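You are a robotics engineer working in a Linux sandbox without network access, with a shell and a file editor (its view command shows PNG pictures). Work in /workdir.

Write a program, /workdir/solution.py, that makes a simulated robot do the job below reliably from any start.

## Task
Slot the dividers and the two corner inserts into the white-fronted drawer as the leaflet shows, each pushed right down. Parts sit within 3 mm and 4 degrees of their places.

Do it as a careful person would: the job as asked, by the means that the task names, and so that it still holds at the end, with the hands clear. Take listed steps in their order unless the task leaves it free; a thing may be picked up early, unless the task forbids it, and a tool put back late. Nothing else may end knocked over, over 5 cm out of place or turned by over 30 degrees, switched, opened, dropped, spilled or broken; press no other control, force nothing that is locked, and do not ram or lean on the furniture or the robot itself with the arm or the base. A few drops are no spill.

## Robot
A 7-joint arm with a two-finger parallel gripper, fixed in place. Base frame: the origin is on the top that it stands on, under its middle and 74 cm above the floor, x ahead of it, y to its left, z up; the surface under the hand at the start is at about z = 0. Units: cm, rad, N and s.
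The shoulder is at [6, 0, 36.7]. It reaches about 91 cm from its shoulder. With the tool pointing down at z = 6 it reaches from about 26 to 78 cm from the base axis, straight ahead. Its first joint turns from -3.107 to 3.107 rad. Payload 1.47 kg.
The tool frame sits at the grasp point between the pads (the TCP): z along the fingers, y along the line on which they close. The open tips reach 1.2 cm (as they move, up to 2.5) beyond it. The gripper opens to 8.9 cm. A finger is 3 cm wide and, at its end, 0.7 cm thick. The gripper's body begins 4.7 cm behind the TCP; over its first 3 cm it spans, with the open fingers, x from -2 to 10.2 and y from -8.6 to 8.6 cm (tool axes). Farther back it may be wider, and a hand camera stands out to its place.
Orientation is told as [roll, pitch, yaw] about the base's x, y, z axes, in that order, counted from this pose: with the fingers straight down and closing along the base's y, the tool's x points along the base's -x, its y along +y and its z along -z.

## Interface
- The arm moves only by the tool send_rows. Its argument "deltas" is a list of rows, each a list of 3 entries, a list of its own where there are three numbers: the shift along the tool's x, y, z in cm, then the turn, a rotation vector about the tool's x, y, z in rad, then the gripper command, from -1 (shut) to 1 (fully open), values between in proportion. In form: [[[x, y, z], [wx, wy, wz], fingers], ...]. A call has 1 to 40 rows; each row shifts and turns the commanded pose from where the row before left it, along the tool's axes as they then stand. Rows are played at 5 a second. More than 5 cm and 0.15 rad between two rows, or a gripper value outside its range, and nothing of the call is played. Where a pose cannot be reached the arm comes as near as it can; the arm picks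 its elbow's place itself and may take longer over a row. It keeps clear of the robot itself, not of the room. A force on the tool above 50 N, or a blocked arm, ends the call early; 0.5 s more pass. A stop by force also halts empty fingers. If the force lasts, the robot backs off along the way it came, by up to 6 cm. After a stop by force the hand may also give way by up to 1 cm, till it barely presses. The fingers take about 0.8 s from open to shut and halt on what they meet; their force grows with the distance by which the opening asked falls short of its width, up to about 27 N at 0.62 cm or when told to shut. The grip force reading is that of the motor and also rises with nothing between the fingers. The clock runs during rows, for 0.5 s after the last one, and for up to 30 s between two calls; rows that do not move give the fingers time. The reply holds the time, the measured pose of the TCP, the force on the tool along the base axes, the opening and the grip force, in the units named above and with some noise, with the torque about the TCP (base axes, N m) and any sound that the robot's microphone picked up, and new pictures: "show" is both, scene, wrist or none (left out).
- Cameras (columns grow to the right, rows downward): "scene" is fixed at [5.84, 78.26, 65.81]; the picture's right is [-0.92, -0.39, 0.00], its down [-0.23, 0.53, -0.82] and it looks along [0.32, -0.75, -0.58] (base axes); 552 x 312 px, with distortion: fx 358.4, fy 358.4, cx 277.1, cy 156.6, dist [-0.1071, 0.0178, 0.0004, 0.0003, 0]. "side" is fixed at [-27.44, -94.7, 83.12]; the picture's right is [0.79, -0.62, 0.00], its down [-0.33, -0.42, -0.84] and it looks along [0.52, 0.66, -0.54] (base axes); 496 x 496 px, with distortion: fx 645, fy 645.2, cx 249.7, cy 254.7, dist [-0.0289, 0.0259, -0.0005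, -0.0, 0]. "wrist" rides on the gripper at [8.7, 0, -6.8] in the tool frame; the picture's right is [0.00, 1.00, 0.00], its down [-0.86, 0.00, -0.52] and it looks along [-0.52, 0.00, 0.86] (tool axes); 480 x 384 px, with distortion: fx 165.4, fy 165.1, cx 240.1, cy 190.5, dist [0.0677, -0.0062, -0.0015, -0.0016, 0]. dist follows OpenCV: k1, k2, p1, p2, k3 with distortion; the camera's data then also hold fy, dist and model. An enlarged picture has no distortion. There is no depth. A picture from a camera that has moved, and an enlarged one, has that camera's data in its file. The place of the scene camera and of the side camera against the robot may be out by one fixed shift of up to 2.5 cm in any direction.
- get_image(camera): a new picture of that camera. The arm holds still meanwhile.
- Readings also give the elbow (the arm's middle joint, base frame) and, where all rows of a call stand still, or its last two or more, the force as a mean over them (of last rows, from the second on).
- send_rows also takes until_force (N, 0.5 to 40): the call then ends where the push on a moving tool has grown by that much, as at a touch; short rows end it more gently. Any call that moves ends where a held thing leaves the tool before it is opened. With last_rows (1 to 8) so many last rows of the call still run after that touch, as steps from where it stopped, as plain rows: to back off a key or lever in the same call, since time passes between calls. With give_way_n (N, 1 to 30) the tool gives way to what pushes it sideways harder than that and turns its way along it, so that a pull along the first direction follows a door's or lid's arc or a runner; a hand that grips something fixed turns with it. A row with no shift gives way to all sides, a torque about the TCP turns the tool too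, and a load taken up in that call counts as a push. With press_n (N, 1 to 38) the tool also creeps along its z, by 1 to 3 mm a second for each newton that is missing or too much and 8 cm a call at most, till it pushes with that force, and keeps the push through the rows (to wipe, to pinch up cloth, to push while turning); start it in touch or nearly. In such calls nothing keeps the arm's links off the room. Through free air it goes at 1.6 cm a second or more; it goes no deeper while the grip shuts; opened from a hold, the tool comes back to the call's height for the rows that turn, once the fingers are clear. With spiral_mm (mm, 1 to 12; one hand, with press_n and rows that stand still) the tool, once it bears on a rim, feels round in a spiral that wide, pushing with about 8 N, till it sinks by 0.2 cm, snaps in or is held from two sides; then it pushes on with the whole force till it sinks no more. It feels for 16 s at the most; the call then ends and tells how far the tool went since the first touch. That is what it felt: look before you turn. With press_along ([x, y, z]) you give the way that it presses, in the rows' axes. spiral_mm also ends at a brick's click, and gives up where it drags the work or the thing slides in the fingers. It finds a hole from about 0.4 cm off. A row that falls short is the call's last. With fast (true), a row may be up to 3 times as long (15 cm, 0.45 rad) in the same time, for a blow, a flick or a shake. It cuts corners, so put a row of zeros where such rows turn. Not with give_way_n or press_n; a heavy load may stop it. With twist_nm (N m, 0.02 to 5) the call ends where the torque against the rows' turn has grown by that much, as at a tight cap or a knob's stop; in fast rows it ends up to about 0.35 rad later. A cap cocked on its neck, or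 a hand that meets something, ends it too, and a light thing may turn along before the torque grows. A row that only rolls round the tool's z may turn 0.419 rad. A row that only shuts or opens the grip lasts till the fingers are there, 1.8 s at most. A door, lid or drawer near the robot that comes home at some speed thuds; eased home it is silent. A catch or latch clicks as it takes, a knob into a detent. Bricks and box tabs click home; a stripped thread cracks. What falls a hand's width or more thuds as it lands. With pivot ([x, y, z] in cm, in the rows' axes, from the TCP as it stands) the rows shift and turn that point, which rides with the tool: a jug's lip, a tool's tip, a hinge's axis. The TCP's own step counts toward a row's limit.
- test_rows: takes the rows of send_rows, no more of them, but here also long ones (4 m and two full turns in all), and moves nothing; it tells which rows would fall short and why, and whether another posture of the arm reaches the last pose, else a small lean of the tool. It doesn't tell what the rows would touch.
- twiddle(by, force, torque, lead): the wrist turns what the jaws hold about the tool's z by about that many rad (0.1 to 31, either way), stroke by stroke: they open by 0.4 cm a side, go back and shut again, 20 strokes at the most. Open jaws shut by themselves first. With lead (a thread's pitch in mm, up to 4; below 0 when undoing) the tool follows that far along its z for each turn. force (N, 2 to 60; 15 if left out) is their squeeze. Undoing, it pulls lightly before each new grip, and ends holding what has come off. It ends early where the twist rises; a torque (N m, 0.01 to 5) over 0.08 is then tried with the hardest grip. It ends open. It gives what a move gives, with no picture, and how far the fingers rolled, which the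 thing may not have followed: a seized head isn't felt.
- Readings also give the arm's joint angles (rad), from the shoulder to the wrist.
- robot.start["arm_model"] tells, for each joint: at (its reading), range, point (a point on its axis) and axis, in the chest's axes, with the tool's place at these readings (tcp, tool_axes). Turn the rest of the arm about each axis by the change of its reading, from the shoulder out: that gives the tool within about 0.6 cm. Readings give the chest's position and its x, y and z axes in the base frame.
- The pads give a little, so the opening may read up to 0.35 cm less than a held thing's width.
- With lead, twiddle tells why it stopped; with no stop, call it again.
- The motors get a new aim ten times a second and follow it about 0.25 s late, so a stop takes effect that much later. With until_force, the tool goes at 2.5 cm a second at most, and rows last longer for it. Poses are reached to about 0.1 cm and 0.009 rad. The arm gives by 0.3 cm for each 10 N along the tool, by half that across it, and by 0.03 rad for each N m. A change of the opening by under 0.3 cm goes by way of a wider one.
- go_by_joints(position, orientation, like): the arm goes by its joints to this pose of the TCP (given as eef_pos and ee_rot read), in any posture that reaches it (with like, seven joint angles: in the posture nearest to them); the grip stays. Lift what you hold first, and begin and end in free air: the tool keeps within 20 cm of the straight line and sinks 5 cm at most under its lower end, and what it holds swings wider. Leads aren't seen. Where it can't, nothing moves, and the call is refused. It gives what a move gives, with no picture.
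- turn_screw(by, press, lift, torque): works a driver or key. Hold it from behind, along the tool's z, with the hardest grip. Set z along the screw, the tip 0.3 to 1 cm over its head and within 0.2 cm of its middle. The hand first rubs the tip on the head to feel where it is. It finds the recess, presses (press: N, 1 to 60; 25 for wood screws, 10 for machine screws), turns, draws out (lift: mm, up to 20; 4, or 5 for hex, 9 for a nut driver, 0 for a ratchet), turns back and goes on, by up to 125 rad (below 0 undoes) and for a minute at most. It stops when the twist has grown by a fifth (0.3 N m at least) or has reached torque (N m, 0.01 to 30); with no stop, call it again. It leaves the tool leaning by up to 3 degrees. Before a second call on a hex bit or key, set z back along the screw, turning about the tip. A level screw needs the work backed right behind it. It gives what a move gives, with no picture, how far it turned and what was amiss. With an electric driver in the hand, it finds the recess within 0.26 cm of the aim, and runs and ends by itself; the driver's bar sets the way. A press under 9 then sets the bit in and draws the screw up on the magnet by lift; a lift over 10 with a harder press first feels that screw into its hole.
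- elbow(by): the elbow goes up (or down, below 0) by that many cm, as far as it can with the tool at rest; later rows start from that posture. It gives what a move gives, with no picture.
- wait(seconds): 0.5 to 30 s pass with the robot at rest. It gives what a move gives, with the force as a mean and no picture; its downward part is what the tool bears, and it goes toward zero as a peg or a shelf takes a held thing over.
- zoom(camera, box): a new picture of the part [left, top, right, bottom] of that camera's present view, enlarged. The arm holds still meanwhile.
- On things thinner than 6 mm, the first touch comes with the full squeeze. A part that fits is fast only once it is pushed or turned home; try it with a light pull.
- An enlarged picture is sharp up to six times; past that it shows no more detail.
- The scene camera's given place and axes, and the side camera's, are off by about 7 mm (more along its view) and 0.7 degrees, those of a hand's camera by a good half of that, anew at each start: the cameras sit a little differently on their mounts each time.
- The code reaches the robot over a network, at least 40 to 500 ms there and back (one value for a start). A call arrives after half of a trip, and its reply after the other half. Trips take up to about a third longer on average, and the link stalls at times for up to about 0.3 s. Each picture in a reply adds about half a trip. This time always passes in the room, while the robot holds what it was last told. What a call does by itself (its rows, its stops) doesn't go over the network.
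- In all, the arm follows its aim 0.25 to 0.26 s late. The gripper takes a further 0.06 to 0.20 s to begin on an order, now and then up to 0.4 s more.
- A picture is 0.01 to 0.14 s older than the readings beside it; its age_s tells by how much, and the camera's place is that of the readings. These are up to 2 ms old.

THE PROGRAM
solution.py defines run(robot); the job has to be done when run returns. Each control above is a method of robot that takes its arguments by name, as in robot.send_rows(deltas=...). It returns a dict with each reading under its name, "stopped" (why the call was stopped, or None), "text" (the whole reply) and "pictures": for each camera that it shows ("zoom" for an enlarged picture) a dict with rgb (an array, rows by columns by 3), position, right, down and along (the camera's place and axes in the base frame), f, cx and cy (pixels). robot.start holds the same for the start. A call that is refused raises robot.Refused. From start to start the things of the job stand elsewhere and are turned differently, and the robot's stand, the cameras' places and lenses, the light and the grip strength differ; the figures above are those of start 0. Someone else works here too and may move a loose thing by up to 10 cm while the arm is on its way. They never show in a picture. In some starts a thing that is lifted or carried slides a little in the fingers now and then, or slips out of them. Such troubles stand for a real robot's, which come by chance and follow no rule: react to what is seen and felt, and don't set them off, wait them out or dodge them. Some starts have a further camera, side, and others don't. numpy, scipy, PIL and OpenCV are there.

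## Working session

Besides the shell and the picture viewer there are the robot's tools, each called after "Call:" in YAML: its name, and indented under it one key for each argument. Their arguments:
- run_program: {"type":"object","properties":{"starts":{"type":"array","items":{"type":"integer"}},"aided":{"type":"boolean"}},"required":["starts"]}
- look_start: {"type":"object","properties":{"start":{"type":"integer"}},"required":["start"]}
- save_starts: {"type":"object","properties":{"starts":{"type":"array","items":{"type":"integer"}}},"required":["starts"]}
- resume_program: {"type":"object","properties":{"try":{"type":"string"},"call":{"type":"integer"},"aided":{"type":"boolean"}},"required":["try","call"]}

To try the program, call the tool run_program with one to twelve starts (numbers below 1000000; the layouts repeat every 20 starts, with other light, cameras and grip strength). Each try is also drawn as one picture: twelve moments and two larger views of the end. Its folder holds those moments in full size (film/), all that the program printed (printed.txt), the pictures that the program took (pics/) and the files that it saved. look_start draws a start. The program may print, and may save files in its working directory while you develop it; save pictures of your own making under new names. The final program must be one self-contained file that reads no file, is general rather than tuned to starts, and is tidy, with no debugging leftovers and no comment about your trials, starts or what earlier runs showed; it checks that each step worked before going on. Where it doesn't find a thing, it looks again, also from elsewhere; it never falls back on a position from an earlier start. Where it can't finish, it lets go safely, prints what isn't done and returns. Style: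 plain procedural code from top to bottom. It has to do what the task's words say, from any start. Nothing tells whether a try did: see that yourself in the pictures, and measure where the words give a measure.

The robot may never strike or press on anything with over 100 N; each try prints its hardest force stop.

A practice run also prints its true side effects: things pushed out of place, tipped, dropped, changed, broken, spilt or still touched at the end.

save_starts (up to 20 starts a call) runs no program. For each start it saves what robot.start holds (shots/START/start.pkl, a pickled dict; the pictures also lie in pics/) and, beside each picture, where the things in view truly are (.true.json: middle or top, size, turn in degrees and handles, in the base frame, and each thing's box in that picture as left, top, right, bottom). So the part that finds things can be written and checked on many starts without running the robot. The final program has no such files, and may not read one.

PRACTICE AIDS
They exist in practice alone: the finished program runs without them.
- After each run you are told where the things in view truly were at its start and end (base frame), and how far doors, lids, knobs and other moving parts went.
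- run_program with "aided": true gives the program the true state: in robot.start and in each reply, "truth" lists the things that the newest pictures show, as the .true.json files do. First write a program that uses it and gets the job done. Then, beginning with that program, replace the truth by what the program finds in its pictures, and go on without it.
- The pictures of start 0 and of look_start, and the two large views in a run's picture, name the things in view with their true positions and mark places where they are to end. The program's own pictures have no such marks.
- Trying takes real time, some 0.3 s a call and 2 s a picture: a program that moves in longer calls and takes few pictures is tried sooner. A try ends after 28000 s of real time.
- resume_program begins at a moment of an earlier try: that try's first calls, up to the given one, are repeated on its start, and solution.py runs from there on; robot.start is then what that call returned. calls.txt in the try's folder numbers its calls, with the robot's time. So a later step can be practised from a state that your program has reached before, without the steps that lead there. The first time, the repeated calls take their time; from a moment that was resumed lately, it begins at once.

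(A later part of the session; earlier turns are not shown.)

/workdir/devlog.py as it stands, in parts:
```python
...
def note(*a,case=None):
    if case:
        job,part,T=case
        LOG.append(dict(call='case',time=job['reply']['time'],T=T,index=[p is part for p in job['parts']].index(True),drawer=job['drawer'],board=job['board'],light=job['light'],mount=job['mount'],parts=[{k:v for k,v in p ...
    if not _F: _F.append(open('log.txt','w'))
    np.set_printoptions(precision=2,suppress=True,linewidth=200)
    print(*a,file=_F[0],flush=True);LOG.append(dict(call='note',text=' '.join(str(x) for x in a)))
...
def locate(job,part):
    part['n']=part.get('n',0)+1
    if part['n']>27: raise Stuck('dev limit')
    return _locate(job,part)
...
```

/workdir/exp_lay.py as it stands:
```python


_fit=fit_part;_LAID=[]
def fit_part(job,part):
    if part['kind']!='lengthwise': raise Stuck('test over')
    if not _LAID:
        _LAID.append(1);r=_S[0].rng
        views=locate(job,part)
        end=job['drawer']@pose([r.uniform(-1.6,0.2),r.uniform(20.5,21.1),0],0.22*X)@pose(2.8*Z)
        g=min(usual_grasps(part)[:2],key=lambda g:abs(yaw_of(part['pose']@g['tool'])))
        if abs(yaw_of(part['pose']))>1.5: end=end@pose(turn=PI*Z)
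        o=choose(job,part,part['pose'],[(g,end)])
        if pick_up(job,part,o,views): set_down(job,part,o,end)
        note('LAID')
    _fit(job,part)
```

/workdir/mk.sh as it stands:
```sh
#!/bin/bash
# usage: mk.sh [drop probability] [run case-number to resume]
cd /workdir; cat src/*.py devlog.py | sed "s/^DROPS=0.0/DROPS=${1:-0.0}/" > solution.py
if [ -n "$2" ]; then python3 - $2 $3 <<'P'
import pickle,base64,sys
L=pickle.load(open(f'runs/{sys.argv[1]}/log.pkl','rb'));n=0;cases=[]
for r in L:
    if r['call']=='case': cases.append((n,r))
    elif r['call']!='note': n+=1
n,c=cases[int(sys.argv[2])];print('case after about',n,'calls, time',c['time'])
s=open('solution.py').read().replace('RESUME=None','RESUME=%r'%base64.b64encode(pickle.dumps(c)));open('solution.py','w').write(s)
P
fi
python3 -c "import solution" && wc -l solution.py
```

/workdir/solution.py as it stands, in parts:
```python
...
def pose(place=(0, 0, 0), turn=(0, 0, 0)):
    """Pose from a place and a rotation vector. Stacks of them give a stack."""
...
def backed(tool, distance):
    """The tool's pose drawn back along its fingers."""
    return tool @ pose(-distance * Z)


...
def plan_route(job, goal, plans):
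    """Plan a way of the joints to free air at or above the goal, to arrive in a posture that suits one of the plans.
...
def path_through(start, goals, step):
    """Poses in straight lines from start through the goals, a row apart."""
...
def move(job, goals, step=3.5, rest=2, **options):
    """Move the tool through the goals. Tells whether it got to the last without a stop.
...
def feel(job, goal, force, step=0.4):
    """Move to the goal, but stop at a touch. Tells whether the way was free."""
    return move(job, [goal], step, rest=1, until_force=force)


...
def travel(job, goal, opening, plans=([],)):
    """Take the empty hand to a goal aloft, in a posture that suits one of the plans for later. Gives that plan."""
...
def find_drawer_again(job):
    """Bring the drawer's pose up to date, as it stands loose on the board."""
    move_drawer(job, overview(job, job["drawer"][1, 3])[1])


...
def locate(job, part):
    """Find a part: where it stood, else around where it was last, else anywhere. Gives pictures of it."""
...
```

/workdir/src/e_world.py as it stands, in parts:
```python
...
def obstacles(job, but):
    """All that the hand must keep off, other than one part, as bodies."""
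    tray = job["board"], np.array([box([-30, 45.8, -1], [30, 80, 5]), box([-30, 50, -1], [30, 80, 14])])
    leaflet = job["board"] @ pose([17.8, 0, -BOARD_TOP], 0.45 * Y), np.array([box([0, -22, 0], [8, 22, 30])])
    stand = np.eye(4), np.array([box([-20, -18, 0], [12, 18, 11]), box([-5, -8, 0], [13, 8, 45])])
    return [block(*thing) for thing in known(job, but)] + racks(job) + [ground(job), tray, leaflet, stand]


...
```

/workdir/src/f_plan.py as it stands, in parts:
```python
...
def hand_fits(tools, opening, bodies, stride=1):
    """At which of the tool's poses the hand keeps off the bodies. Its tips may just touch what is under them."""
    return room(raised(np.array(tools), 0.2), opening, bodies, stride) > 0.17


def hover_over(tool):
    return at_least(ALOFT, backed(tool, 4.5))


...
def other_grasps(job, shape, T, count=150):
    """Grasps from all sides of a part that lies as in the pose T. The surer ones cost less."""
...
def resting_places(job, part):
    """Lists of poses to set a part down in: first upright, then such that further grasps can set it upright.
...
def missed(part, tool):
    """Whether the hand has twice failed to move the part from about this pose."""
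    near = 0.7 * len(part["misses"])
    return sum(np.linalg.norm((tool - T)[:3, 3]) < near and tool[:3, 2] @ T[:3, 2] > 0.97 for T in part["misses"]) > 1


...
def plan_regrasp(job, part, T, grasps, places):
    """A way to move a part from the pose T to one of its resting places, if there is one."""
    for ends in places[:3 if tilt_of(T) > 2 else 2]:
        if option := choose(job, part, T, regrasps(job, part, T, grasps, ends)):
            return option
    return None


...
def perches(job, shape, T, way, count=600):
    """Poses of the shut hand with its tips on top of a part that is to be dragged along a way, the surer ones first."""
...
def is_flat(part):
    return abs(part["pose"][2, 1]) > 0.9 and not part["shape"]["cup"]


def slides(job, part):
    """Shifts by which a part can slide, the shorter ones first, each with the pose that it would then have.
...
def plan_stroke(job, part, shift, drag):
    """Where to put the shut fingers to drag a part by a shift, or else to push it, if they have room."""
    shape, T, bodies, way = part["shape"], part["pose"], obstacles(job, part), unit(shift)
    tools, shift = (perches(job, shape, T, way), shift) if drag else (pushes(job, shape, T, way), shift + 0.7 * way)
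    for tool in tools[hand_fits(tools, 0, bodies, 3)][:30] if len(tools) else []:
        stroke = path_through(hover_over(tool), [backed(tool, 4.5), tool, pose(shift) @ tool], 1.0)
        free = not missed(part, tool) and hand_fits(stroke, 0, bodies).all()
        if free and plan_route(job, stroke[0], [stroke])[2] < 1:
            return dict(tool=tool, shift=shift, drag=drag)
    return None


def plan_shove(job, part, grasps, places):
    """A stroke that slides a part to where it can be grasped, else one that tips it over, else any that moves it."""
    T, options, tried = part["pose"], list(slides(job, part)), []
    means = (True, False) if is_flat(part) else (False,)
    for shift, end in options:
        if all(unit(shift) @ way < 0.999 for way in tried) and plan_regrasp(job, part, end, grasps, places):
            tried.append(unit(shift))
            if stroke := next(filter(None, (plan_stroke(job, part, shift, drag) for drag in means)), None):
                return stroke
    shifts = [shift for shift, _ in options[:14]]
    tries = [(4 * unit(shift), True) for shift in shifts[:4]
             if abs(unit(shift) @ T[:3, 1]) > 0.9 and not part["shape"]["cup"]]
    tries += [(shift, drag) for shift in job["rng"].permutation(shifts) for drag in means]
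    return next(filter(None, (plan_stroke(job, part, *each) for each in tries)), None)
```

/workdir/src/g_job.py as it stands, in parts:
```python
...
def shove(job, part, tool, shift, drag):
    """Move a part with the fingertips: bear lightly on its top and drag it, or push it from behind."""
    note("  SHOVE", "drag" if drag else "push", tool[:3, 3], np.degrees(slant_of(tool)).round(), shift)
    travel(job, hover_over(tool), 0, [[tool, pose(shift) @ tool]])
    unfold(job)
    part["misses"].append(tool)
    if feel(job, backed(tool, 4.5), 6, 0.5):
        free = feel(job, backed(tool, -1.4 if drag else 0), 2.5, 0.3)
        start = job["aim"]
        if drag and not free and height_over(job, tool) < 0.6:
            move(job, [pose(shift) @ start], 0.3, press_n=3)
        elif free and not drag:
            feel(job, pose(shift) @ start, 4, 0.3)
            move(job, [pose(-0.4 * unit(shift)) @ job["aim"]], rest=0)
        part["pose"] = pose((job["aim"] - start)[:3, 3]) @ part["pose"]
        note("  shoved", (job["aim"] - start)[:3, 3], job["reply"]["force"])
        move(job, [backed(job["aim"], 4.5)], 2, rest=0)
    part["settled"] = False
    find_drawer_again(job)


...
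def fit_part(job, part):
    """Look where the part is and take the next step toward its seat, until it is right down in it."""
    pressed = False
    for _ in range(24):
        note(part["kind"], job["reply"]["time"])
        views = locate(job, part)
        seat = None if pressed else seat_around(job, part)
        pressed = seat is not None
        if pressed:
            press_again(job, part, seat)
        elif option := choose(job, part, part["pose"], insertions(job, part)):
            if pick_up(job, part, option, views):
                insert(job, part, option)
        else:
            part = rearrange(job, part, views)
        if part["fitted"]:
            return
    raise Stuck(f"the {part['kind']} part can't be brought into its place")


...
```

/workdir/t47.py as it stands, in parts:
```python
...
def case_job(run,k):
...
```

```bash
cd /workdir && python3 - <<'P'
s=open('src/f_plan.py').read()
old='''    """A stroke that slides a part to where it can be grasped, else one that tips it over, else any that moves it."""
    T, options, tried = part["pose"], list(slides(job, part)), []
    means = (True, False) if is_flat(part) else (False,)
'''
new='''    """A stroke that slides a part to where it can be grasped, else one that tips it over, else any that moves it.

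    A divider that lies level is dragged first. One that is propped up is pushed, as bearing on it may wedge it.
    """
    T, options, tried = part["pose"], list(slides(job, part)), []
    drag_first = abs(T[2, 1]) > 0.97 and len(part["misses"]) % 2 == 0
    means = (drag_first, not drag_first) if is_flat(part) else (False,)
'''
assert old in s
open('src/f_plan.py','w').write(s.replace(old,new))
s=open('src/g_job.py').read()
old='''            feel(job, pose(shift) @ start, 4, 0.3)
'''
new='''            feel(job, pose(shift) @ start, 15 if is_flat(part) and len(part["misses"]) > 1 else 4, 0.3)
'''
assert old in s
s=s.replace(old,new).replace('for _ in range(24):','for _ in range(32):')
open('src/g_job.py','w').write(s)
s=open('exp_lay.py').read()
s=s.replace("""        note('LAID')
""","""        note('LAID')
        if r.random()<0.4:
            locate(job,part);o=plan_stroke(job,part,1*X,True)
            if o:
                t=o['tool'];travel(job,hover_over(t),0,[[t]]);feel(job,backed(t,4.5),6,0.5);feel(job,backed(t,-2.5),20,0.2);move(job,[backed(job['aim'],4.5)],2,rest=0);find_drawer_again(job);note('  FORCE wedged')
""")
open('exp_lay.py','w').write(s)
P
./mk.sh && cat exp_lay.py >> solution.py && sed -i "s/part\['n'\]>27/part['n']>10/" solution.py && python3 -c "import solution"
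```

```text
1859 solution.py
```

Call:
run_program:
  starts: [147,149,150,153,152,145]
  aided: true

```text
start 147: the program ran to its end; ended at 1081 s after 550 calls; force stops 0; side effects: none; picture: runs/039_start147/film.png
truly, at the start (base frame, cm): lengthwise divider middle [33.5, 14.8, 3.7], turned 0.0 degrees; lengthwise divider middle [33.5, 20.0, 3.7], turned 0.0 degrees; lengthwise divider middle [33.5, 25.2, 3.7], turned 0.0 degrees; long cross divider middle [33.5, -30.8, 3.7], turned 0.0 degrees; medium cross divider middle [26.7, -36.0, 3.7], turned 0.0 degrees; medium cross divider middle [26.7, -41.2, 3.7], turned 0.0 degrees; short cross divider middle [44.0, -36.0, 3.7], turned 0.0 degrees; short cross divider middle [44.0, -41.2, 3.7], turned 0.0 degrees; corner insert middle [45.3, 31.2, 4.0], turned 115.0 degrees; corner insert middle [38.5, -48.2, 4.0], turned 0.0 degrees; maple drawer box middle [33.5, -8.0, 5.0], turned -90.0 degrees; drawer job board middle [33.5, -8.0, 1.0], turned -90.0 degrees; drawer leaflet middle [61.8, -8.0, 13.3], turned -90.0 degrees
truly, at the end (base frame, cm): lengthwise divider middle [37.6, 7.5, 8.2], turned 0.0 degrees; lengthwise divider middle [34.2, -8.2, 4.5], turned 0.0 degrees; lengthwise divider middle [34.3, -15.7, 4.5], turned 0.0 degrees; long cross divider middle [33.5, -30.8, 3.7], turned 0.0 degrees; medium cross divider middle [26.7, -36.0, 3.7], turned 0.0 degrees; medium cross divider middle [26.7, -41.2, 3.7], turned 0.0 degrees; short cross divider middle [44.0, -36.0, 3.7], turned 0.0 degrees; short cross divider middle [44.0, -41.2, 3.7], turned 0.0 degrees; corner insert middle [45.3, 31.2, 4.0], turned 115.0 degrees; corner insert middle [38.5, -48.2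, 4.0], turned 0.0 degrees; maple drawer box middle [33.4, -8.3, 5.0], turned -90.0 degrees; drawer job board middle [33.5, -8.0, 1.0], turned -90.0 degrees; drawer leaflet middle [61.8, -8.0, 13.3], turned -90.0 degrees
Stopped: dev limit. Not fitted: lengthwise, long, medium, medium, short, short, teal, white.

start 149: the program ran to its end; ended at 840 s after 466 calls; force stops 0; side effects: none; picture: runs/039_start149/film.png
truly, at the start (base frame, cm): lengthwise divider middle [33.5, 24.8, 3.7], turned 0.0 degrees; lengthwise divider middle [33.5, 30.0, 3.7], turned 0.0 degrees; lengthwise divider middle [33.5, 35.2, 3.7], turned 0.0 degrees; long cross divider middle [33.5, -20.8, 3.7], turned 0.0 degrees; medium cross divider middle [26.7, -26.0, 3.7], turned 0.0 degrees; medium cross divider middle [26.7, -31.2, 3.7], turned 0.0 degrees; short cross divider middle [44.0, -26.0, 3.7], turned 0.0 degrees; short cross divider middle [44.0, -31.2, 3.7], turned 0.0 degrees; corner insert middle [45.4, 41.5, 4.0], turned 154.0 degrees; corner insert middle [35.6, -36.9, 4.0], turned -151.0 degrees; drawer leaflet middle [62.1, 2.5, 13.3], turned -90.0 degrees; maple drawer box middle [33.4, 2.0, 5.0], turned -90.0 degrees; drawer job board middle [33.5, 2.0, 1.0], turned -90.0 degrees
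truly, at the end (base frame, cm): lengthwise divider middle [34.3, 9.5, 4.5], turned -180.0 degrees; lengthwise divider middle [34.3, 1.9, 4.5], turned 0.0 degrees; lengthwise divider middle [34.3, -5.6, 4.5], turned 0.0 degrees; long cross divider middle [33.5, -20.8, 3.7], turned 0.0 degrees; medium cross divider middle [26.7, -26.0, 3.7], turned 0.0 degrees; medium cross divider middle [26.7, -31.2, 3.7], turned 0.0 degrees; short cross divider middle [44.0, -26.0, 3.7], turned 0.0 degrees; short cross divider middle [44.0, -31.2, 3.7], turned 0.0 degrees; corner insert middle [45.4, 41.5, 4.0], turned 154.0 degrees; corner insert middle [35.6, -36.9, 4.0], turned -151.0 degrees; maple drawer box middle [33.5, 2.0, 5.0], turned -90.0 degrees; drawer job board middle [33.5, 2.0, 1.0], turned -90.0 degrees; drawer leaflet middle [62.1, 2.5, 13.3], turned -90.0 degrees
Stopped: test over. Not fitted: long, medium, medium, short, short, teal, white.

start 150: the program ran to its end; ended at 1086 s after 547 calls; force stops 0; side effects: none; picture: runs/039_start150/film.png
truly, at the start (base frame, cm): lengthwise divider middle [33.5, 4.8, 3.7], turned 0.0 degrees; lengthwise divider middle [33.5, 10.0, 3.7], turned 0.0 degrees; lengthwise divider middle [33.5, 15.2, 3.7], turned 0.0 degrees; long cross divider middle [33.5, -40.8, 3.7], turned 0.0 degrees; medium cross divider middle [26.7, -46.0, 3.7], turned 0.0 degrees; medium cross divider middle [26.7, -51.2, 3.7], turned 0.0 degrees; short cross divider middle [44.0, -46.0, 3.7], turned 0.0 degrees; short cross divider middle [44.0, -51.2, 3.7], turned 0.0 degrees; corner insert middle [35.2, 21.9, 4.0], turned 26.0 degrees; corner insert middle [36.2, -59.2, 4.0], turned -171.0 degrees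; drawer leaflet middle [61.8, -18.0, 13.3], turned -90.0 degrees; maple drawer box middle [33.5, -18.0, 5.0], turned -90.0 degrees; drawer job board middle [33.5, -18.0, 1.0], turned -90.0 degrees
truly, at the end (base frame, cm): lengthwise divider middle [50.8, -13.5, 1.1], turned -91.0 degrees; lengthwise divider middle [34.4, -18.1, 4.5], turned 0.0 degrees; lengthwise divider middle [34.3, -25.6, 4.5], turned 0.0 degrees; long cross divider middle [33.5, -40.8, 3.7], turned 0.0 degrees; medium cross divider middle [26.7, -46.0, 3.7], turned 0.0 degrees; medium cross divider middle [26.7, -51.2, 3.7], turned 0.0 degrees; short cross divider middle [44.0, -46.0, 3.7], turned 0.0 degrees; short cross divider middle [44.0, -51.2, 3.7], turned 0.0 degrees; corner insert middle [35.2, 21.9, 4.0], turned 26.0 degrees; corner insert middle [36.2, -59.2, 4.0], turned -171.0 degrees; maple drawer box middle [33.5, -18.1, 5.0], turned -90.0 degrees; drawer job board middle [33.5, -18.0, 1.0], turned -90.0 degrees; drawer leaflet middle [62.9, -17.5, 13.3], turned -91.0 degrees
Stopped: dev limit. Not fitted: lengthwise, long, medium, medium, short, short, teal, white.

start 153: the program ran to its end; ended at 773 s after 422 calls; force stops 0; side effects: none; picture: runs/039_start153/film.png
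truly, at the start (base frame, cm): lengthwise divider middle [33.5, 14.8, 3.7], turned 0.0 degrees; lengthwise divider middle [33.5, 20.0, 3.7], turned 0.0 degrees; lengthwise divider middle [33.5, 25.2, 3.7], turned 0.0 degrees; long cross divider middle [33.5, -30.8, 3.7], turned 0.0 degrees; medium cross divider middle [26.7, -36.0, 3.7], turned 0.0 degrees; medium cross divider middle [26.7, -41.2, 3.7], turned 0.0 degrees; short cross divider middle [44.0, -36.0, 3.7], turned 0.0 degrees; short cross divider middle [44.0, -41.2, 3.7], turned 0.0 degrees; corner insert middle [45.8, 32.2, 4.0], turned 48.0 degrees; corner insert middle [38.7, -49.2, 4.0], turned -44.0 degrees; drawer leaflet middle [62.3, -7.5, 13.3], turned -89.0 degrees; maple drawer box middle [33.5, -8.0, 5.0], turned -90.0 degrees; drawer job board middle [33.5, -8.0, 1.0], turned -90.0 degrees
truly, at the end (base frame, cm): lengthwise divider middle [34.3, -0.7, 4.5], turned 180.0 degrees; lengthwise divider middle [34.4, -15.7, 4.5], turned 0.0 degrees; lengthwise divider middle [34.3, -8.2, 4.5], turned 0.0 degrees; long cross divider middle [33.5, -30.8, 3.7], turned 0.0 degrees; medium cross divider middle [26.7, -36.0, 3.7], turned 0.0 degrees; medium cross divider middle [26.7, -41.2, 3.7], turned 0.0 degrees; short cross divider middle [44.0, -36.0, 3.7], turned 0.0 degrees; short cross divider middle [44.0, -41.2, 3.7], turned 0.0 degrees; corner insert middle [45.8, 32.2, 4.0], turned 48.0 degrees; corner insert middle [38.7, -49.2, 4.0], turned -44.0 degrees; maple drawer box middle [33.5, -8.2, 5.0], turned -90.0 degrees; drawer job board middle [33.5, -8.0, 1.0], turned -90.0 degrees; drawer leaflet middle [62.3, -7.5, 13.3], turned -89.0 degrees
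Stopped: test over. Not fitted: long, medium, medium, short, short, teal, white.

start 152: the program ran to its end; ended at 676 s after 374 calls; force stops 0; side effects: none; picture: runs/039_start152/film.png
truly, at the start (base frame, cm): lengthwise divider middle [33.5, 19.8, 3.7], turned 0.0 degrees; lengthwise divider middle [33.5, 25.0, 3.7], turned 0.0 degrees; lengthwise divider middle [33.5, 30.2, 3.7], turned 0.0 degrees; long cross divider middle [33.5, -25.8, 3.7], turned 0.0 degrees; medium cross divider middle [26.7, -31.0, 3.7], turned 0.0 degrees; medium cross divider middle [26.7, -36.2, 3.7], turned 0.0 degrees; short cross divider middle [44.0, -31.0, 3.7], turned 0.0 degrees; short cross divider middle [44.0, -36.2, 3.7], turned 0.0 degrees; corner insert middle [36.2, 38.6, 4.0], turned -167.0 degrees; corner insert middle [36.9, -41.5, 4.0], turned 161.0 degrees; maple drawer box middle [33.5, -3.0, 5.0], turned -90.0 degrees; drawer job board middle [33.5, -3.0, 1.0], turned -90.0 degrees; drawer leaflet middle [62.4, -4.3, 13.3], turned -89.0 degrees
truly, at the end (base frame, cm): lengthwise divider middle [26.1, 16.3, 2.9], turned -4.0 degrees; lengthwise divider middle [34.2, -3.1, 4.5], turned 0.0 degrees; lengthwise divider middle [34.3, -10.5, 4.5], turned 0.0 degrees; long cross divider middle [33.5, -25.8, 3.7], turned 0.0 degrees; medium cross divider middle [26.7, -31.0, 3.7], turned 0.0 degrees; medium cross divider middle [26.7, -36.2, 3.7], turned 0.0 degrees; short cross divider middle [44.0, -31.0, 3.7], turned 0.0 degrees; short cross divider middle [44.0, -36.2, 3.7], turned 0.0 degrees; corner insert middle [36.2, 38.6, 4.0], turned -167.0 degrees; corner insert middle [36.9, -41.5, 4.0], turned 161.0 degrees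; maple drawer box middle [33.4, -3.1, 5.0], turned -90.0 degrees; drawer job board middle [33.5, -3.0, 1.0], turned -90.0 degrees; drawer leaflet middle [62.4, -4.3, 13.3], turned -89.0 degrees
Stopped: dev limit. Not fitted: lengthwise, long, medium, medium, short, short, teal, white.

start 145: the program ran to its end; ended at 890 s after 441 calls; force stops 0; side effects: none; picture: runs/039_start145/film.png
truly, at the start (base frame, cm): lengthwise divider middle [33.5, 4.8, 3.7], turned 0.0 degrees; lengthwise divider middle [33.5, 10.0, 3.7], turned 0.0 degrees; lengthwise divider middle [33.5, 15.2, 3.7], turned 0.0 degrees; long cross divider middle [33.5, -40.8, 3.7], turned 0.0 degrees; medium cross divider middle [26.7, -46.0, 3.7], turned 0.0 degrees; medium cross divider middle [26.7, -51.2, 3.7], turned 0.0 degrees; short cross divider middle [44.0, -46.0, 3.7], turned 0.0 degrees; short cross divider middle [44.0, -51.2, 3.7], turned 0.0 degrees; corner insert middle [40.6, 21.3, 4.0], turned 71.0 degrees; corner insert middle [39.6, -60.2, 4.0], turned -42.0 degrees; maple drawer box middle [33.5, -18.0, 5.0], turned -90.0 degrees; drawer job board middle [33.5, -18.0, 1.0], turned -90.0 degrees
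truly, at the end (base frame, cm): lengthwise divider middle [33.3, 4.8, 3.7], turned 0.0 degrees; lengthwise divider middle [34.2, -25.6, 4.5], turned 0.0 degrees; lengthwise divider middle [34.4, -18.2, 4.5], turned 0.0 degrees; long cross divider middle [33.5, -40.8, 3.7], turned 0.0 degrees; medium cross divider middle [26.7, -46.0, 3.7], turned 0.0 degrees; medium cross divider middle [26.7, -51.2, 3.7], turned 0.0 degrees; short cross divider middle [44.0, -46.0, 3.7], turned 0.0 degrees; short cross divider middle [44.0, -51.2, 3.7], turned 0.0 degrees; corner insert middle [40.6, 21.3, 4.0], turned 71.0 degrees; corner insert middle [39.6, -60.2, 4.0], turned -42.0 degrees; maple drawer box middle [33.5, -18.2, 5.0], turned -90.0 degrees; drawer job board middle [33.5, -18.0, 1.0], turned -90.0 degrees; drawer leaflet middle [62.2, -17.9, 13.3], turned -91.0 degrees
Stopped: dev limit. Not fitted: lengthwise, long, medium, medium, short, short, teal, white.
```

```bash
cd /workdir && cp old/final034.py solution.py; for s in 147 149 150 153 152 145; do echo "== $s"; sed -n '/^LAID/,$p' runs/039_start$s/log.txt | grep "search\|SHOVE\|FORCE\|shoved\|REGRASP\|TWIN\|NO PLAN\|!\|EMPTY\|BLOCKED\|LOST\|SHORT\|set down" | sed 's/err \[[^]]*\]//' | cut -c1-170; done
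```

```text
== 147
  search 0 1.08 0.8 at [33.5 11.   2.2] ypr [ 0  0 70]  true yaw 0 tilt 70 167.3
  TWIN
  search 0 1.07 0.77 at [33.5 11.   2.2] ypr [ 0  0 70]  true yaw 0 tilt 70 279.8
  TWIN
  search 0 1.09 0.73 at [33.6 11.   2.2] ypr [ 0  0 70]  true yaw 0 tilt 70 391.6
  SHOVE push [19.75 11.91  3.91] 19.0 [7.7  0.01 0.  ]
  shoved [0.14 0.   0.  ] [-0.3, -0.5, 0.1]
  search 0 1.06 0.72 at [33.9 11.   2.1] ypr [-180    0  -71]  true yaw 0 tilt 71 466.2
  SHOVE push [20.06 11.63  3.76] 18.0 [6.7  0.01 0.  ]
  shoved [6.3  0.01 0.  ] [0.1, 0.2, -0.4]
  search 0 1.04 0.7 at [40.  11.   2.1] ypr [ 0  0 71]  true yaw 0 tilt 72 550.2
  SHOVE drag [41.34 10.3   5.55] 0.0 [-6. -0.  0.]
  shoved [-5.95 -0.02 -0.16] [1.5, 1.5, 2.4]
  search 0 0.98 0.74 at [40. 11.  2.] ypr [180   0 -74]  true yaw 0 tilt 74 624.2
  search 1 1.0 0.79 at [39.9 11.   2. ] ypr [180   0 -73]  true yaw 0 tilt 74 662.6
  SHOVE drag [38.64 10.16  5.36] 0.0 [-6.  0.  0.]
  shoved [-5.96 -0.   -0.21] [1.2, 0.0, 2.4]
  search 0 0.98 0.72 at [39.9 10.9  2. ] ypr [ 0  0 81]  true yaw 0 tilt 77 749.1
  search 1 0.99 0.79 at [39.9 10.9  1.9] ypr [ 0  0 75]  true yaw 0 tilt 77 790.6
  SHOVE drag [42.4  10.11  5.19] 0.0 [-15.5    0.01   0.  ]
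  shoved [-12.03  -0.05  -1.05] [-0.2, -0.1, 1.8]
  search 0 0.94 0.75 at [39.9 10.9  1.5] ypr [-180    0  -93]  true yaw 0 tilt 90 873.1
  search 1 1.04 0.71 at [39.9 10.9  1.5] ypr [180  -1 -92]  true yaw 0 tilt 90 912.5
  REGRASP
     ! send_rows 949.8 [47.81, 7.51, 13.24] F [-0.7, 0.3, -0.1] op 0.26 stopped in row 10: the held thing left the tool; the commanded pose is [] []
  LOST 0.26 [47.81, 7.51, 13.24] 949.8
  search 0 1.23 0.74 at [40.4 14.8  2.3] ypr [-12   0 -90]  true yaw -12 tilt 90 991.9
  search 1 1.25 0.81 at [40.4 14.8  2.3] ypr [168   0  89]  true yaw -12 tilt 90 1025.1
  REGRASP
  set down 0.08 5.49
== 149
  search 0 1.17 0.75 at [33.  21.   3.2] ypr [-3  0 44]  true yaw -3 tilt 45 151.7
  TWIN
  search 0 1.17 0.75 at [33.  21.   3.2] ypr [-3  0 44]  true yaw -3 tilt 45 243.0
  TWIN
  search 0 1.17 0.77 at [33.  21.   3.2] ypr [-3  0 45]  true yaw -3 tilt 45 325.9
  SHOVE push [18.38 21.99  3.83] 0.0 [ 6.69 -0.33  0.  ]
  shoved [ 6.29 -0.31  0.  ] [0.4, -1.0, -0.2]
  search 0 1.03 0.73 at [33.5 21.   2.2] ypr [ 0  0 69]  true yaw 0 tilt 70 410.0
  search 1 0.98 0.71 at [33.5 21.   2.2] ypr [ 0  0 68]  true yaw 0 tilt 70 447.2
  SHOVE push [19.27 21.23  4.42] 1.0 [5.7 0.  0. ]
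     ! elbow 469.7 [19.29, 21.32, 15.97] F [0.4, 0.7, 0.0] op 0.01  ['row 1'] []
  shoved [5.3 0.  0. ] [1.5, 0.7, 0.4]
  search 0 0.98 0.79 at [37.9 20.9  2.2] ypr [ 0  0 69]  true yaw 0 tilt 70 517.8
  SHOVE push [23.92 21.54  3.77] 10.0 [2.7 0.  0. ]
  shoved [0. 0. 0.] [-0.5, 0.0, -0.4]
  search 0 0.94 0.69 at [37.9 21.   2.2] ypr [ 0  0 70]  true yaw 0 tilt 70 578.3
  SHOVE push [23.63 21.69  3.7 ] 2.0 [2.7 0.  0. ]
  shoved [2.3 0.  0. ] [-0.2, -0.2, 0.3]
  search 0 1.02 0.64 at [40.1 20.9  2.2] ypr [180   0 -70]  true yaw 0 tilt 70 635.5
  REGRASP
     ! send_rows 679.2 [26.73, 18.08, 10.93] F [-0.7, -0.3, 0.1] op 0.08 stopped in row 2: the held thing left the tool; the commanded pose is  [] []
  set down 1.77 0.08
  search 0 0.96 0.71 at [37.4 16.4  8.4] ypr [-170    0   89]  true yaw -170 tilt 90 714.3
  REGRASP
  set down 1.2 0.6
  search 0 0.93 0.67 at [33.3 24.8  3.7] ypr [-180    0    0]  true yaw -180 tilt 0 789.5
== 150
  search 0 0.87 0.75 at [33.6  1.   2.1] ypr [ 0  0 69]  true yaw 0 tilt 70 180.8
  FORCE wedged
  search 0 0.78 0.68 at [33.6  1.   2.2] ypr [ 0  0 72]  true yaw 0 tilt 70 261.8
  TWIN
  search 0 0.9 0.72 at [33.6  1.   2.1] ypr [-180    0  -70]  true yaw 0 tilt 70 376.3
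  TWIN
  search 0 0.8 0.68 at [33.6  1.   2.2] ypr [-180    0  -70]  true yaw 0 tilt 70 486.9
  SHOVE push [19.75  2.57  4.19] 40.0 [5.7 0.  0. ]
  shoved [0.55 0.   0.  ] [0.0, 1.1, 1.1]
  search 0 0.8 0.73 at [33.8  1.   2.1] ypr [-180    0  -70]  true yaw 0 tilt 70 567.8
  SHOVE push [20.06  2.34  3.45] 31.0 [2.7 0.  0. ]
  shoved [2.3 0.  0. ] [0.7, 0.2, 0.2]
  search 0 0.85 0.72 at [35.8  1.   2.1] ypr [ 0  0 70]  true yaw 0 tilt 70 653.2
  SHOVE push [22.04  1.6   3.68] 29.0 [ 3.7 -0.   0. ]
  shoved [ 3.3 -0.   0. ] [0.2, 0.9, 0.1]
  search 0 0.86 0.76 at [38.8  1.   2.1] ypr [ 0  0 70]  true yaw 0 tilt 71 725.9
  SHOVE drag [37.63  0.53  5.47] 0.0 [-6.  0.  0.]
  shoved [-5.91 -0.   -0.05] [0.6, 0.4, 3.2]
  search 0 0.88 0.75 at [38.8  1.   2.1] ypr [ 0  0 71]  true yaw 0 tilt 72 814.7
  search 1 0.89 0.7 at [38.8  1.   2.1] ypr [ 0  0 72]  true yaw 0 tilt 72 859.3
  REGRASP
     ! send_rows 903.0 [46.52, -29.14, 8.53] F [-2.6, -1.9, -2.5] op 1.77 stopped in row 10: the held thing left the tool; the commanded pose is [] []
  set down -0.8 1.77
  search 0 0.27 0.36 at [ 49.5 -17.7   2.4] ypr [-91  -3  32]  true yaw -90 tilt 52 937.3
  search 1 0.35 0.69 at [ 49.9 -17.7   1.9] ypr [ 90   0 -49]  true yaw -90 tilt 52 1032.0
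  SHOVE push [ 49.63 -32.31   3.59] 0.0 [-0.   8.7  0. ]
  shoved [-0.    5.15  0.  ] [0.5, -0.5, -0.4]
== 153
  search 0 0.99 0.85 at [34.  10.9  2.1] ypr [ 0  0 71]  true yaw 0 tilt 71 155.9
  FORCE wedged
  search 0 1.06 0.8 at [33.9 10.9  1.3] ypr [-180    0  -89]  true yaw 0 tilt 90 216.1
  TWIN
  search 0 1.07 0.75 at [34.  10.9  1.4] ypr [ 0  0 93]  true yaw 0 tilt 90 304.5
  TWIN
  search 0 1.07 0.73 at [34.  10.9  1.5] ypr [ 0  0 93]  true yaw 0 tilt 90 391.5
  SHOVE drag [34.77 11.44  4.29] 0.0 [5. 0. 0.]
  shoved [ 5.01 -0.15  0.01] [1.0, -0.6, 0.6]
  search 0 1.07 0.7 at [33.9 10.9  1.4] ypr [ 0  0 93]  true yaw 0 tilt 90 459.6
  search 1 1.09 0.68 at [34.  10.9  1.5] ypr [ 0  0 93]  true yaw 0 tilt 90 499.3
  SHOVE push [20.35 11.87  3.74] 26.0 [5.7 0.  0. ]
  shoved [5.3 0.  0. ] [0.3, 0.1, -0.3]
  search 0 1.06 0.74 at [38.5 10.9  1.3] ypr [ 0  0 90]  true yaw 0 tilt 90 569.6
  REGRASP
     ! elbow 609.4 [26.36, 7.58, 13.18] F [0.0, 0.4, 0.3] op 5.49  ['row 1'] []
  set down 0.07 5.49
     ! send_rows 630.7 [29.44, 5.46, 20.35] F [0.1, 0.1, -0.2] op 8.88  ['row 14 (row 14: joint 6, 7 at its end (1 is at the shoulder); short by 1.2 cm and 0.105 rad)'] [
  search 0 1.14 0.7 at [37.6  7.3  8.3] ypr [180   0  90]  true yaw 180 tilt 90 643.7
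  REGRASP
  set down 0.04 0.59
  search 0 0.95 0.81 at [33.6 14.8  3.7] ypr [-180    0    0]  true yaw -180 tilt 0 718.2
== 152
  search 0 1.03 0.79 at [32.7 16.   3.1] ypr [177   0 -45]  true yaw -3 tilt 45 155.0
  FORCE wedged
  search 0 1.02 0.79 at [32.8 16.   3.1] ypr [177   0 -46]  true yaw -3 tilt 46 216.4
  TWIN
  search 0 1.05 0.82 at [32.7 16.   3.1] ypr [-3  0 46]  true yaw -3 tilt 46 296.7
  TWIN
  search 0 1.01 0.79 at [32.8 16.   3.1] ypr [177   0 -46]  true yaw -3 tilt 46 387.6
  SHOVE push [18.26 17.24  3.6 ] 10.0 [ 6.69 -0.33  0.  ]
     ! send_rows 423.1 [18.44, 17.53, 5.85] F [0.8, 0.0, 0.7] op 0.01  ["row 10 (row 10: the arm would meet the robot's body; short by 0.3 cm and 0.0 rad)"] []
  shoved [0. 0. 0.] [0.8, 0.0, 0.7]
  search 0 1.01 0.79 at [32.8 16.   3.1] ypr [-3  0 46]  true yaw -3 tilt 46 465.6
  SHOVE push [47.27 15.34  3.96] 0.0 [-7.69  0.38  0.  ]
  shoved [-6.55  0.33  0.  ] [-0.7, 0.2, 0.3]
  search 0 0.84 0.74 at [26.1 16.3  3.1] ypr [-4  0 47]  true yaw -4 tilt 47 537.3
  NO PLAN
     ! refused [27.14 26.26 20.5 ] [-0.17 -0.97  1.33  2.75  1.01  0.82  0.32] [-0.31 -0.75  1.07  2.56  0.7   1.01 -0.37] it found no way there; nothing moved
  search 0 0.84 0.77 at [26.1 16.3  3.1] ypr [176   0 -47]  true yaw -4 tilt 47 581.3
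  NO PLAN
  search 0 0.85 0.78 at [26.1 16.3  3. ] ypr [-4  0 47]  true yaw -4 tilt 47 620.4
  NO PLAN
  search 0 0.84 0.79 at [26.1 16.3  3. ] ypr [-4  0 47]  true yaw -4 tilt 47 651.9
  NO PLAN
== 145
  search 0 1.05 0.86 at [33.8  0.5  3.1] ypr [ 0  0 47]  true yaw 0 tilt 47 154.5
  FORCE wedged
  search 0 0.83 0.82 at [33.7  0.9  1.9] ypr [-180    0  -75]  true yaw 0 tilt 76 224.4
  TWIN
  search 0 0.91 0.82 at [33.6  0.9  1.9] ypr [ 0  0 76]  true yaw 0 tilt 76 337.9
  TWIN
  search 0 0.92 0.84 at [33.5  0.9  1.9] ypr [-180    0  -76]  true yaw 0 tilt 76 442.3
  SHOVE push [19.92  1.76  3.62] 33.0 [7.7  0.01 0.  ]
  shoved [0.74 0.   0.  ] [-0.5, -0.2, 0.1]
  search 0 0.84 0.81 at [33.9  0.9  1.8] ypr [-180    0  -78]  true yaw 0 tilt 79 528.3
  SHOVE push [20.2   2.11  3.83] 31.0 [5.7 0.  0. ]
  shoved [5.3 0.  0. ] [-0.5, 0.4, 0.1]
  search 0 0.95 0.75 at [38.   0.9  1.3] ypr [ 0  0 90]  true yaw 0 tilt 90 605.6
  SHOVE drag [37.65  1.06  4.06] 0.0 [2. 0. 0.]
  shoved [ 2.08 -0.02 -0.03] [0.4, -0.3, 0.6]
  search 0 0.99 0.64 at [38.   0.9  1.5] ypr [ 0  1 92]  true yaw 0 tilt 90 672.2
  SHOVE push [24.4   0.89  3.91] 21.0 [2.7 0.  0. ]
  shoved [2.3 0.  0. ] [0.0, 0.4, -0.8]
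  search 0 0.97 0.64 at [38.1  0.9  1.5] ypr [ 0  1 91]  true yaw 0 tilt 90 743.8
  REGRASP
     ! elbow 778.0 [26.26, -2.49, 13.36] F [-0.4, -0.1, -0.1] op 5.5  ['row 1'] []
  set down 0.12 5.49
  search 0 0.86 0.77 at [37.6 -2.5  8.3] ypr [-180    0   90]  true yaw -180 tilt 90 821.5
  REGRASP
  set down 0.27 0.62
```

```bash
cd /workdir && python3 - <<'P'
s=open('src/f_plan.py').read()
old=s[s.index('    A divider that lies level is dragged first.'):s.index('    for shift, end in options:')]
new='''    A flat divider is dragged first, which also settles it if it is propped up. If it is wedged, it takes a push.
    """
    T, options, tried, misses = part["pose"], list(slides(job, part)), [], len(part["misses"])
    wedged = misses % 3 > 0 and (abs(T[2, 1]) > 0.975 or misses > 6)
    means = (not wedged, wedged) if is_flat(part) else (False,)
'''
s=s.replace(old,new)
old='''    tries += [(shift, drag) for shift in job["rng"].permutation(shifts) for drag in means]
'''
new=old+'''    tries += [(shift, True) for shift in job["rng"].permutation(shifts) if not (part["shape"]["cup"] or is_flat(part))]
'''
assert old in s
s=s.replace(old,new)
old='''    for tool in tools[hand_fits(tools, 0, bodies, 3)][:30] if len(tools) else []:
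        stroke = path_through(hover_over(tool), [backed(tool, 4.5), tool, pose(shift) @ tool], 1.0)
        free = not missed(part, tool) and hand_fits(stroke, 0, bodies).all()
        if free and plan_route(job, stroke[0], [stroke])[2] < 1:
'''
new='''    tools = tools[hand_fits(tools, 0, bodies, 3)] if len(tools) else []
    for tool in islice((tool for tool in tools if not missed(part, tool)), 30):
        stroke = path_through(hover_over(tool), [backed(tool, 4.5), tool, pose(shift) @ tool], 1.0)
        if hand_fits(stroke, 0, bodies).all() and plan_route(job, stroke[0], [stroke])[2] < 1:
'''
assert old in s
s=s.replace(old,new)
open('src/f_plan.py','w').write(s)
s=open('exp_lay.py').read()
s=s.replace("r.uniform(-1.6,0.2),r.uniform(20.5,21.1)","r.uniform(-0.6,0.3),r.uniform(20.8,21.1)").replace("r.random()<0.4","False")
open('exp_lay.py','w').write(s)
P
rm -f /tmp/039*.cases; python3 t47.py 039_start152 4 5 6; python3 t47.py 039_start147 2;  python3 t47.py 039_start153 5; ./mk.sh && cat exp_lay.py >> solution.py && sed -i "s/part\['n'\]>27/part['n']>17/" solution.py && python3 -c "import solution"
```

```text
== lengthwise [32.8 16.   3.1] [-3. -0. 46.] places [6, 6, 10] 2.9
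  twin False
  shove {'tool': (array([47.4, 15.8,  3.8]), array([ 87.,   0., 180.])), 'shift': array([-8.689,  0.433,  0.   ]), 'drag': False}
  time 6.5
== lengthwise [26.1 16.3  3.1] [-4. -0. 47.] places [6, 6, 10] 2.8
  twin False
  shove None
  time 3.2
== lengthwise [26.1 16.3  3.1] [176.   0. -47.] places [6, 6, 10] 2.7
  twin False
  shove None
  time 3.1
== lengthwise [33.6 11.   2.2] [ 0. -0. 70.] places [6, 6, 10] 3.0
  twin False
  shove {'tool': (array([33.3, 10.3,  5.4]), array([-180.,    0.,  180.])), 'shift': array([7.   , 0.006, 0.   ]), 'drag': True}
  time 4.8
== lengthwise [34.  10.9  1.5] [ 0. -0. 93.] places [6, 6, 10] 3.1
  twin False
  shove {'tool': (array([34.8, 12.3,  4.3]), array([ 90.,   0., 180.])), 'shift': array([6.   , 0.001, 0.   ]), 'drag': True}
  time 5.0
1860 solution.py
```

```bash
cd /workdir && cat > t62.py <<'E'
from t47 import *
for k in (4,5):
    job,part=case_job('039_start152',k)
    shape,T,bodies=part['shape'],part['pose'],obstacles(job,part)
    P=resting_places(job,part);G=other_grasps(job,shape,T)
    opts=list(slides(job,part));print(len(opts),[tuple(s[:2].round(1)) for s,_ in opts[:14]])
    for s,end in opts[:30]:
        o=plan_regrasp(job,part,end,G,P)
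        if o: print('  regrasp after',s.round(1),o['tool'][:3,3].round(1),o['width'],round(o['effort'],2),(end@o['tool'])[:3,3].round(1),o['end'][:3,3].round(1))
    for way in (X,-X,Y):
        t=perches(job,shape,T,way);print(way,len(t),hand_fits(t,0,bodies,3).sum())
E
python3 t62.py
```

```text
8 [(np.float64(2.0), np.float64(-0.1)), (np.float64(-2.0), np.float64(0.1)), (np.float64(-3.0), np.float64(0.1)), (np.float64(-4.0), np.float64(0.2)), (np.float64(-5.0), np.float64(0.2)), (np.float64(-6.0), np.float64(0.3)), (np.float64(-7.0), np.float64(0.3)), (np.float64(-8.0), np.float64(0.4))]
  regrasp after [-8.   0.4  0. ] [-10.5   1.6  -0. ] 5.5 0.99 [14.3 18.   4.2] [37.6 12.7  8.2]
[1. 0. 0.] 589 419
[-1. -0. -0.] 593 394
[0. 1. 0.] 590 405
0 []
[1. 0. 0.] 593 359
[-1. -0. -0.] 594 377
[0. 1. 0.] 594 367
```

```bash
cd /workdir && python3 - <<'P'
s=open('src/f_plan.py').read()
old='''    shifts = [shift for shift, _ in options[:14]]
'''
new='''    shifts = [shift for shift, _ in options[:14]] or [4 * X, 3 * Y, -3 * Y]
'''
assert old in s
open('src/f_plan.py','w').write(s.replace(old,new))
P
python3 t47.py 039_start152 5 6; ./mk.sh && cat exp_lay.py >> solution.py && sed -i "s/part\['n'\]>27/part['n']>17/" solution.py && python3 -c "import solution"
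```

```text
== lengthwise [26.1 16.3  3.1] [-4. -0. 47.] places [6, 6, 10] 2.8
  twin False
  shove {'tool': (array([17.2, 12.3,  4.9]), array([  0.,   0., 154.])), 'shift': array([0. , 3.7, 0. ]), 'drag': False}
  time 4.7
== lengthwise [26.1 16.3  3.1] [176.   0. -47.] places [6, 6, 10] 2.8
  twin False
  shove {'tool': (array([17.3, 12.3,  4.9]), array([  0.,   0., 154.])), 'shift': array([0. , 3.7, 0. ]), 'drag': False}
  time 4.6
1860 solution.py
```

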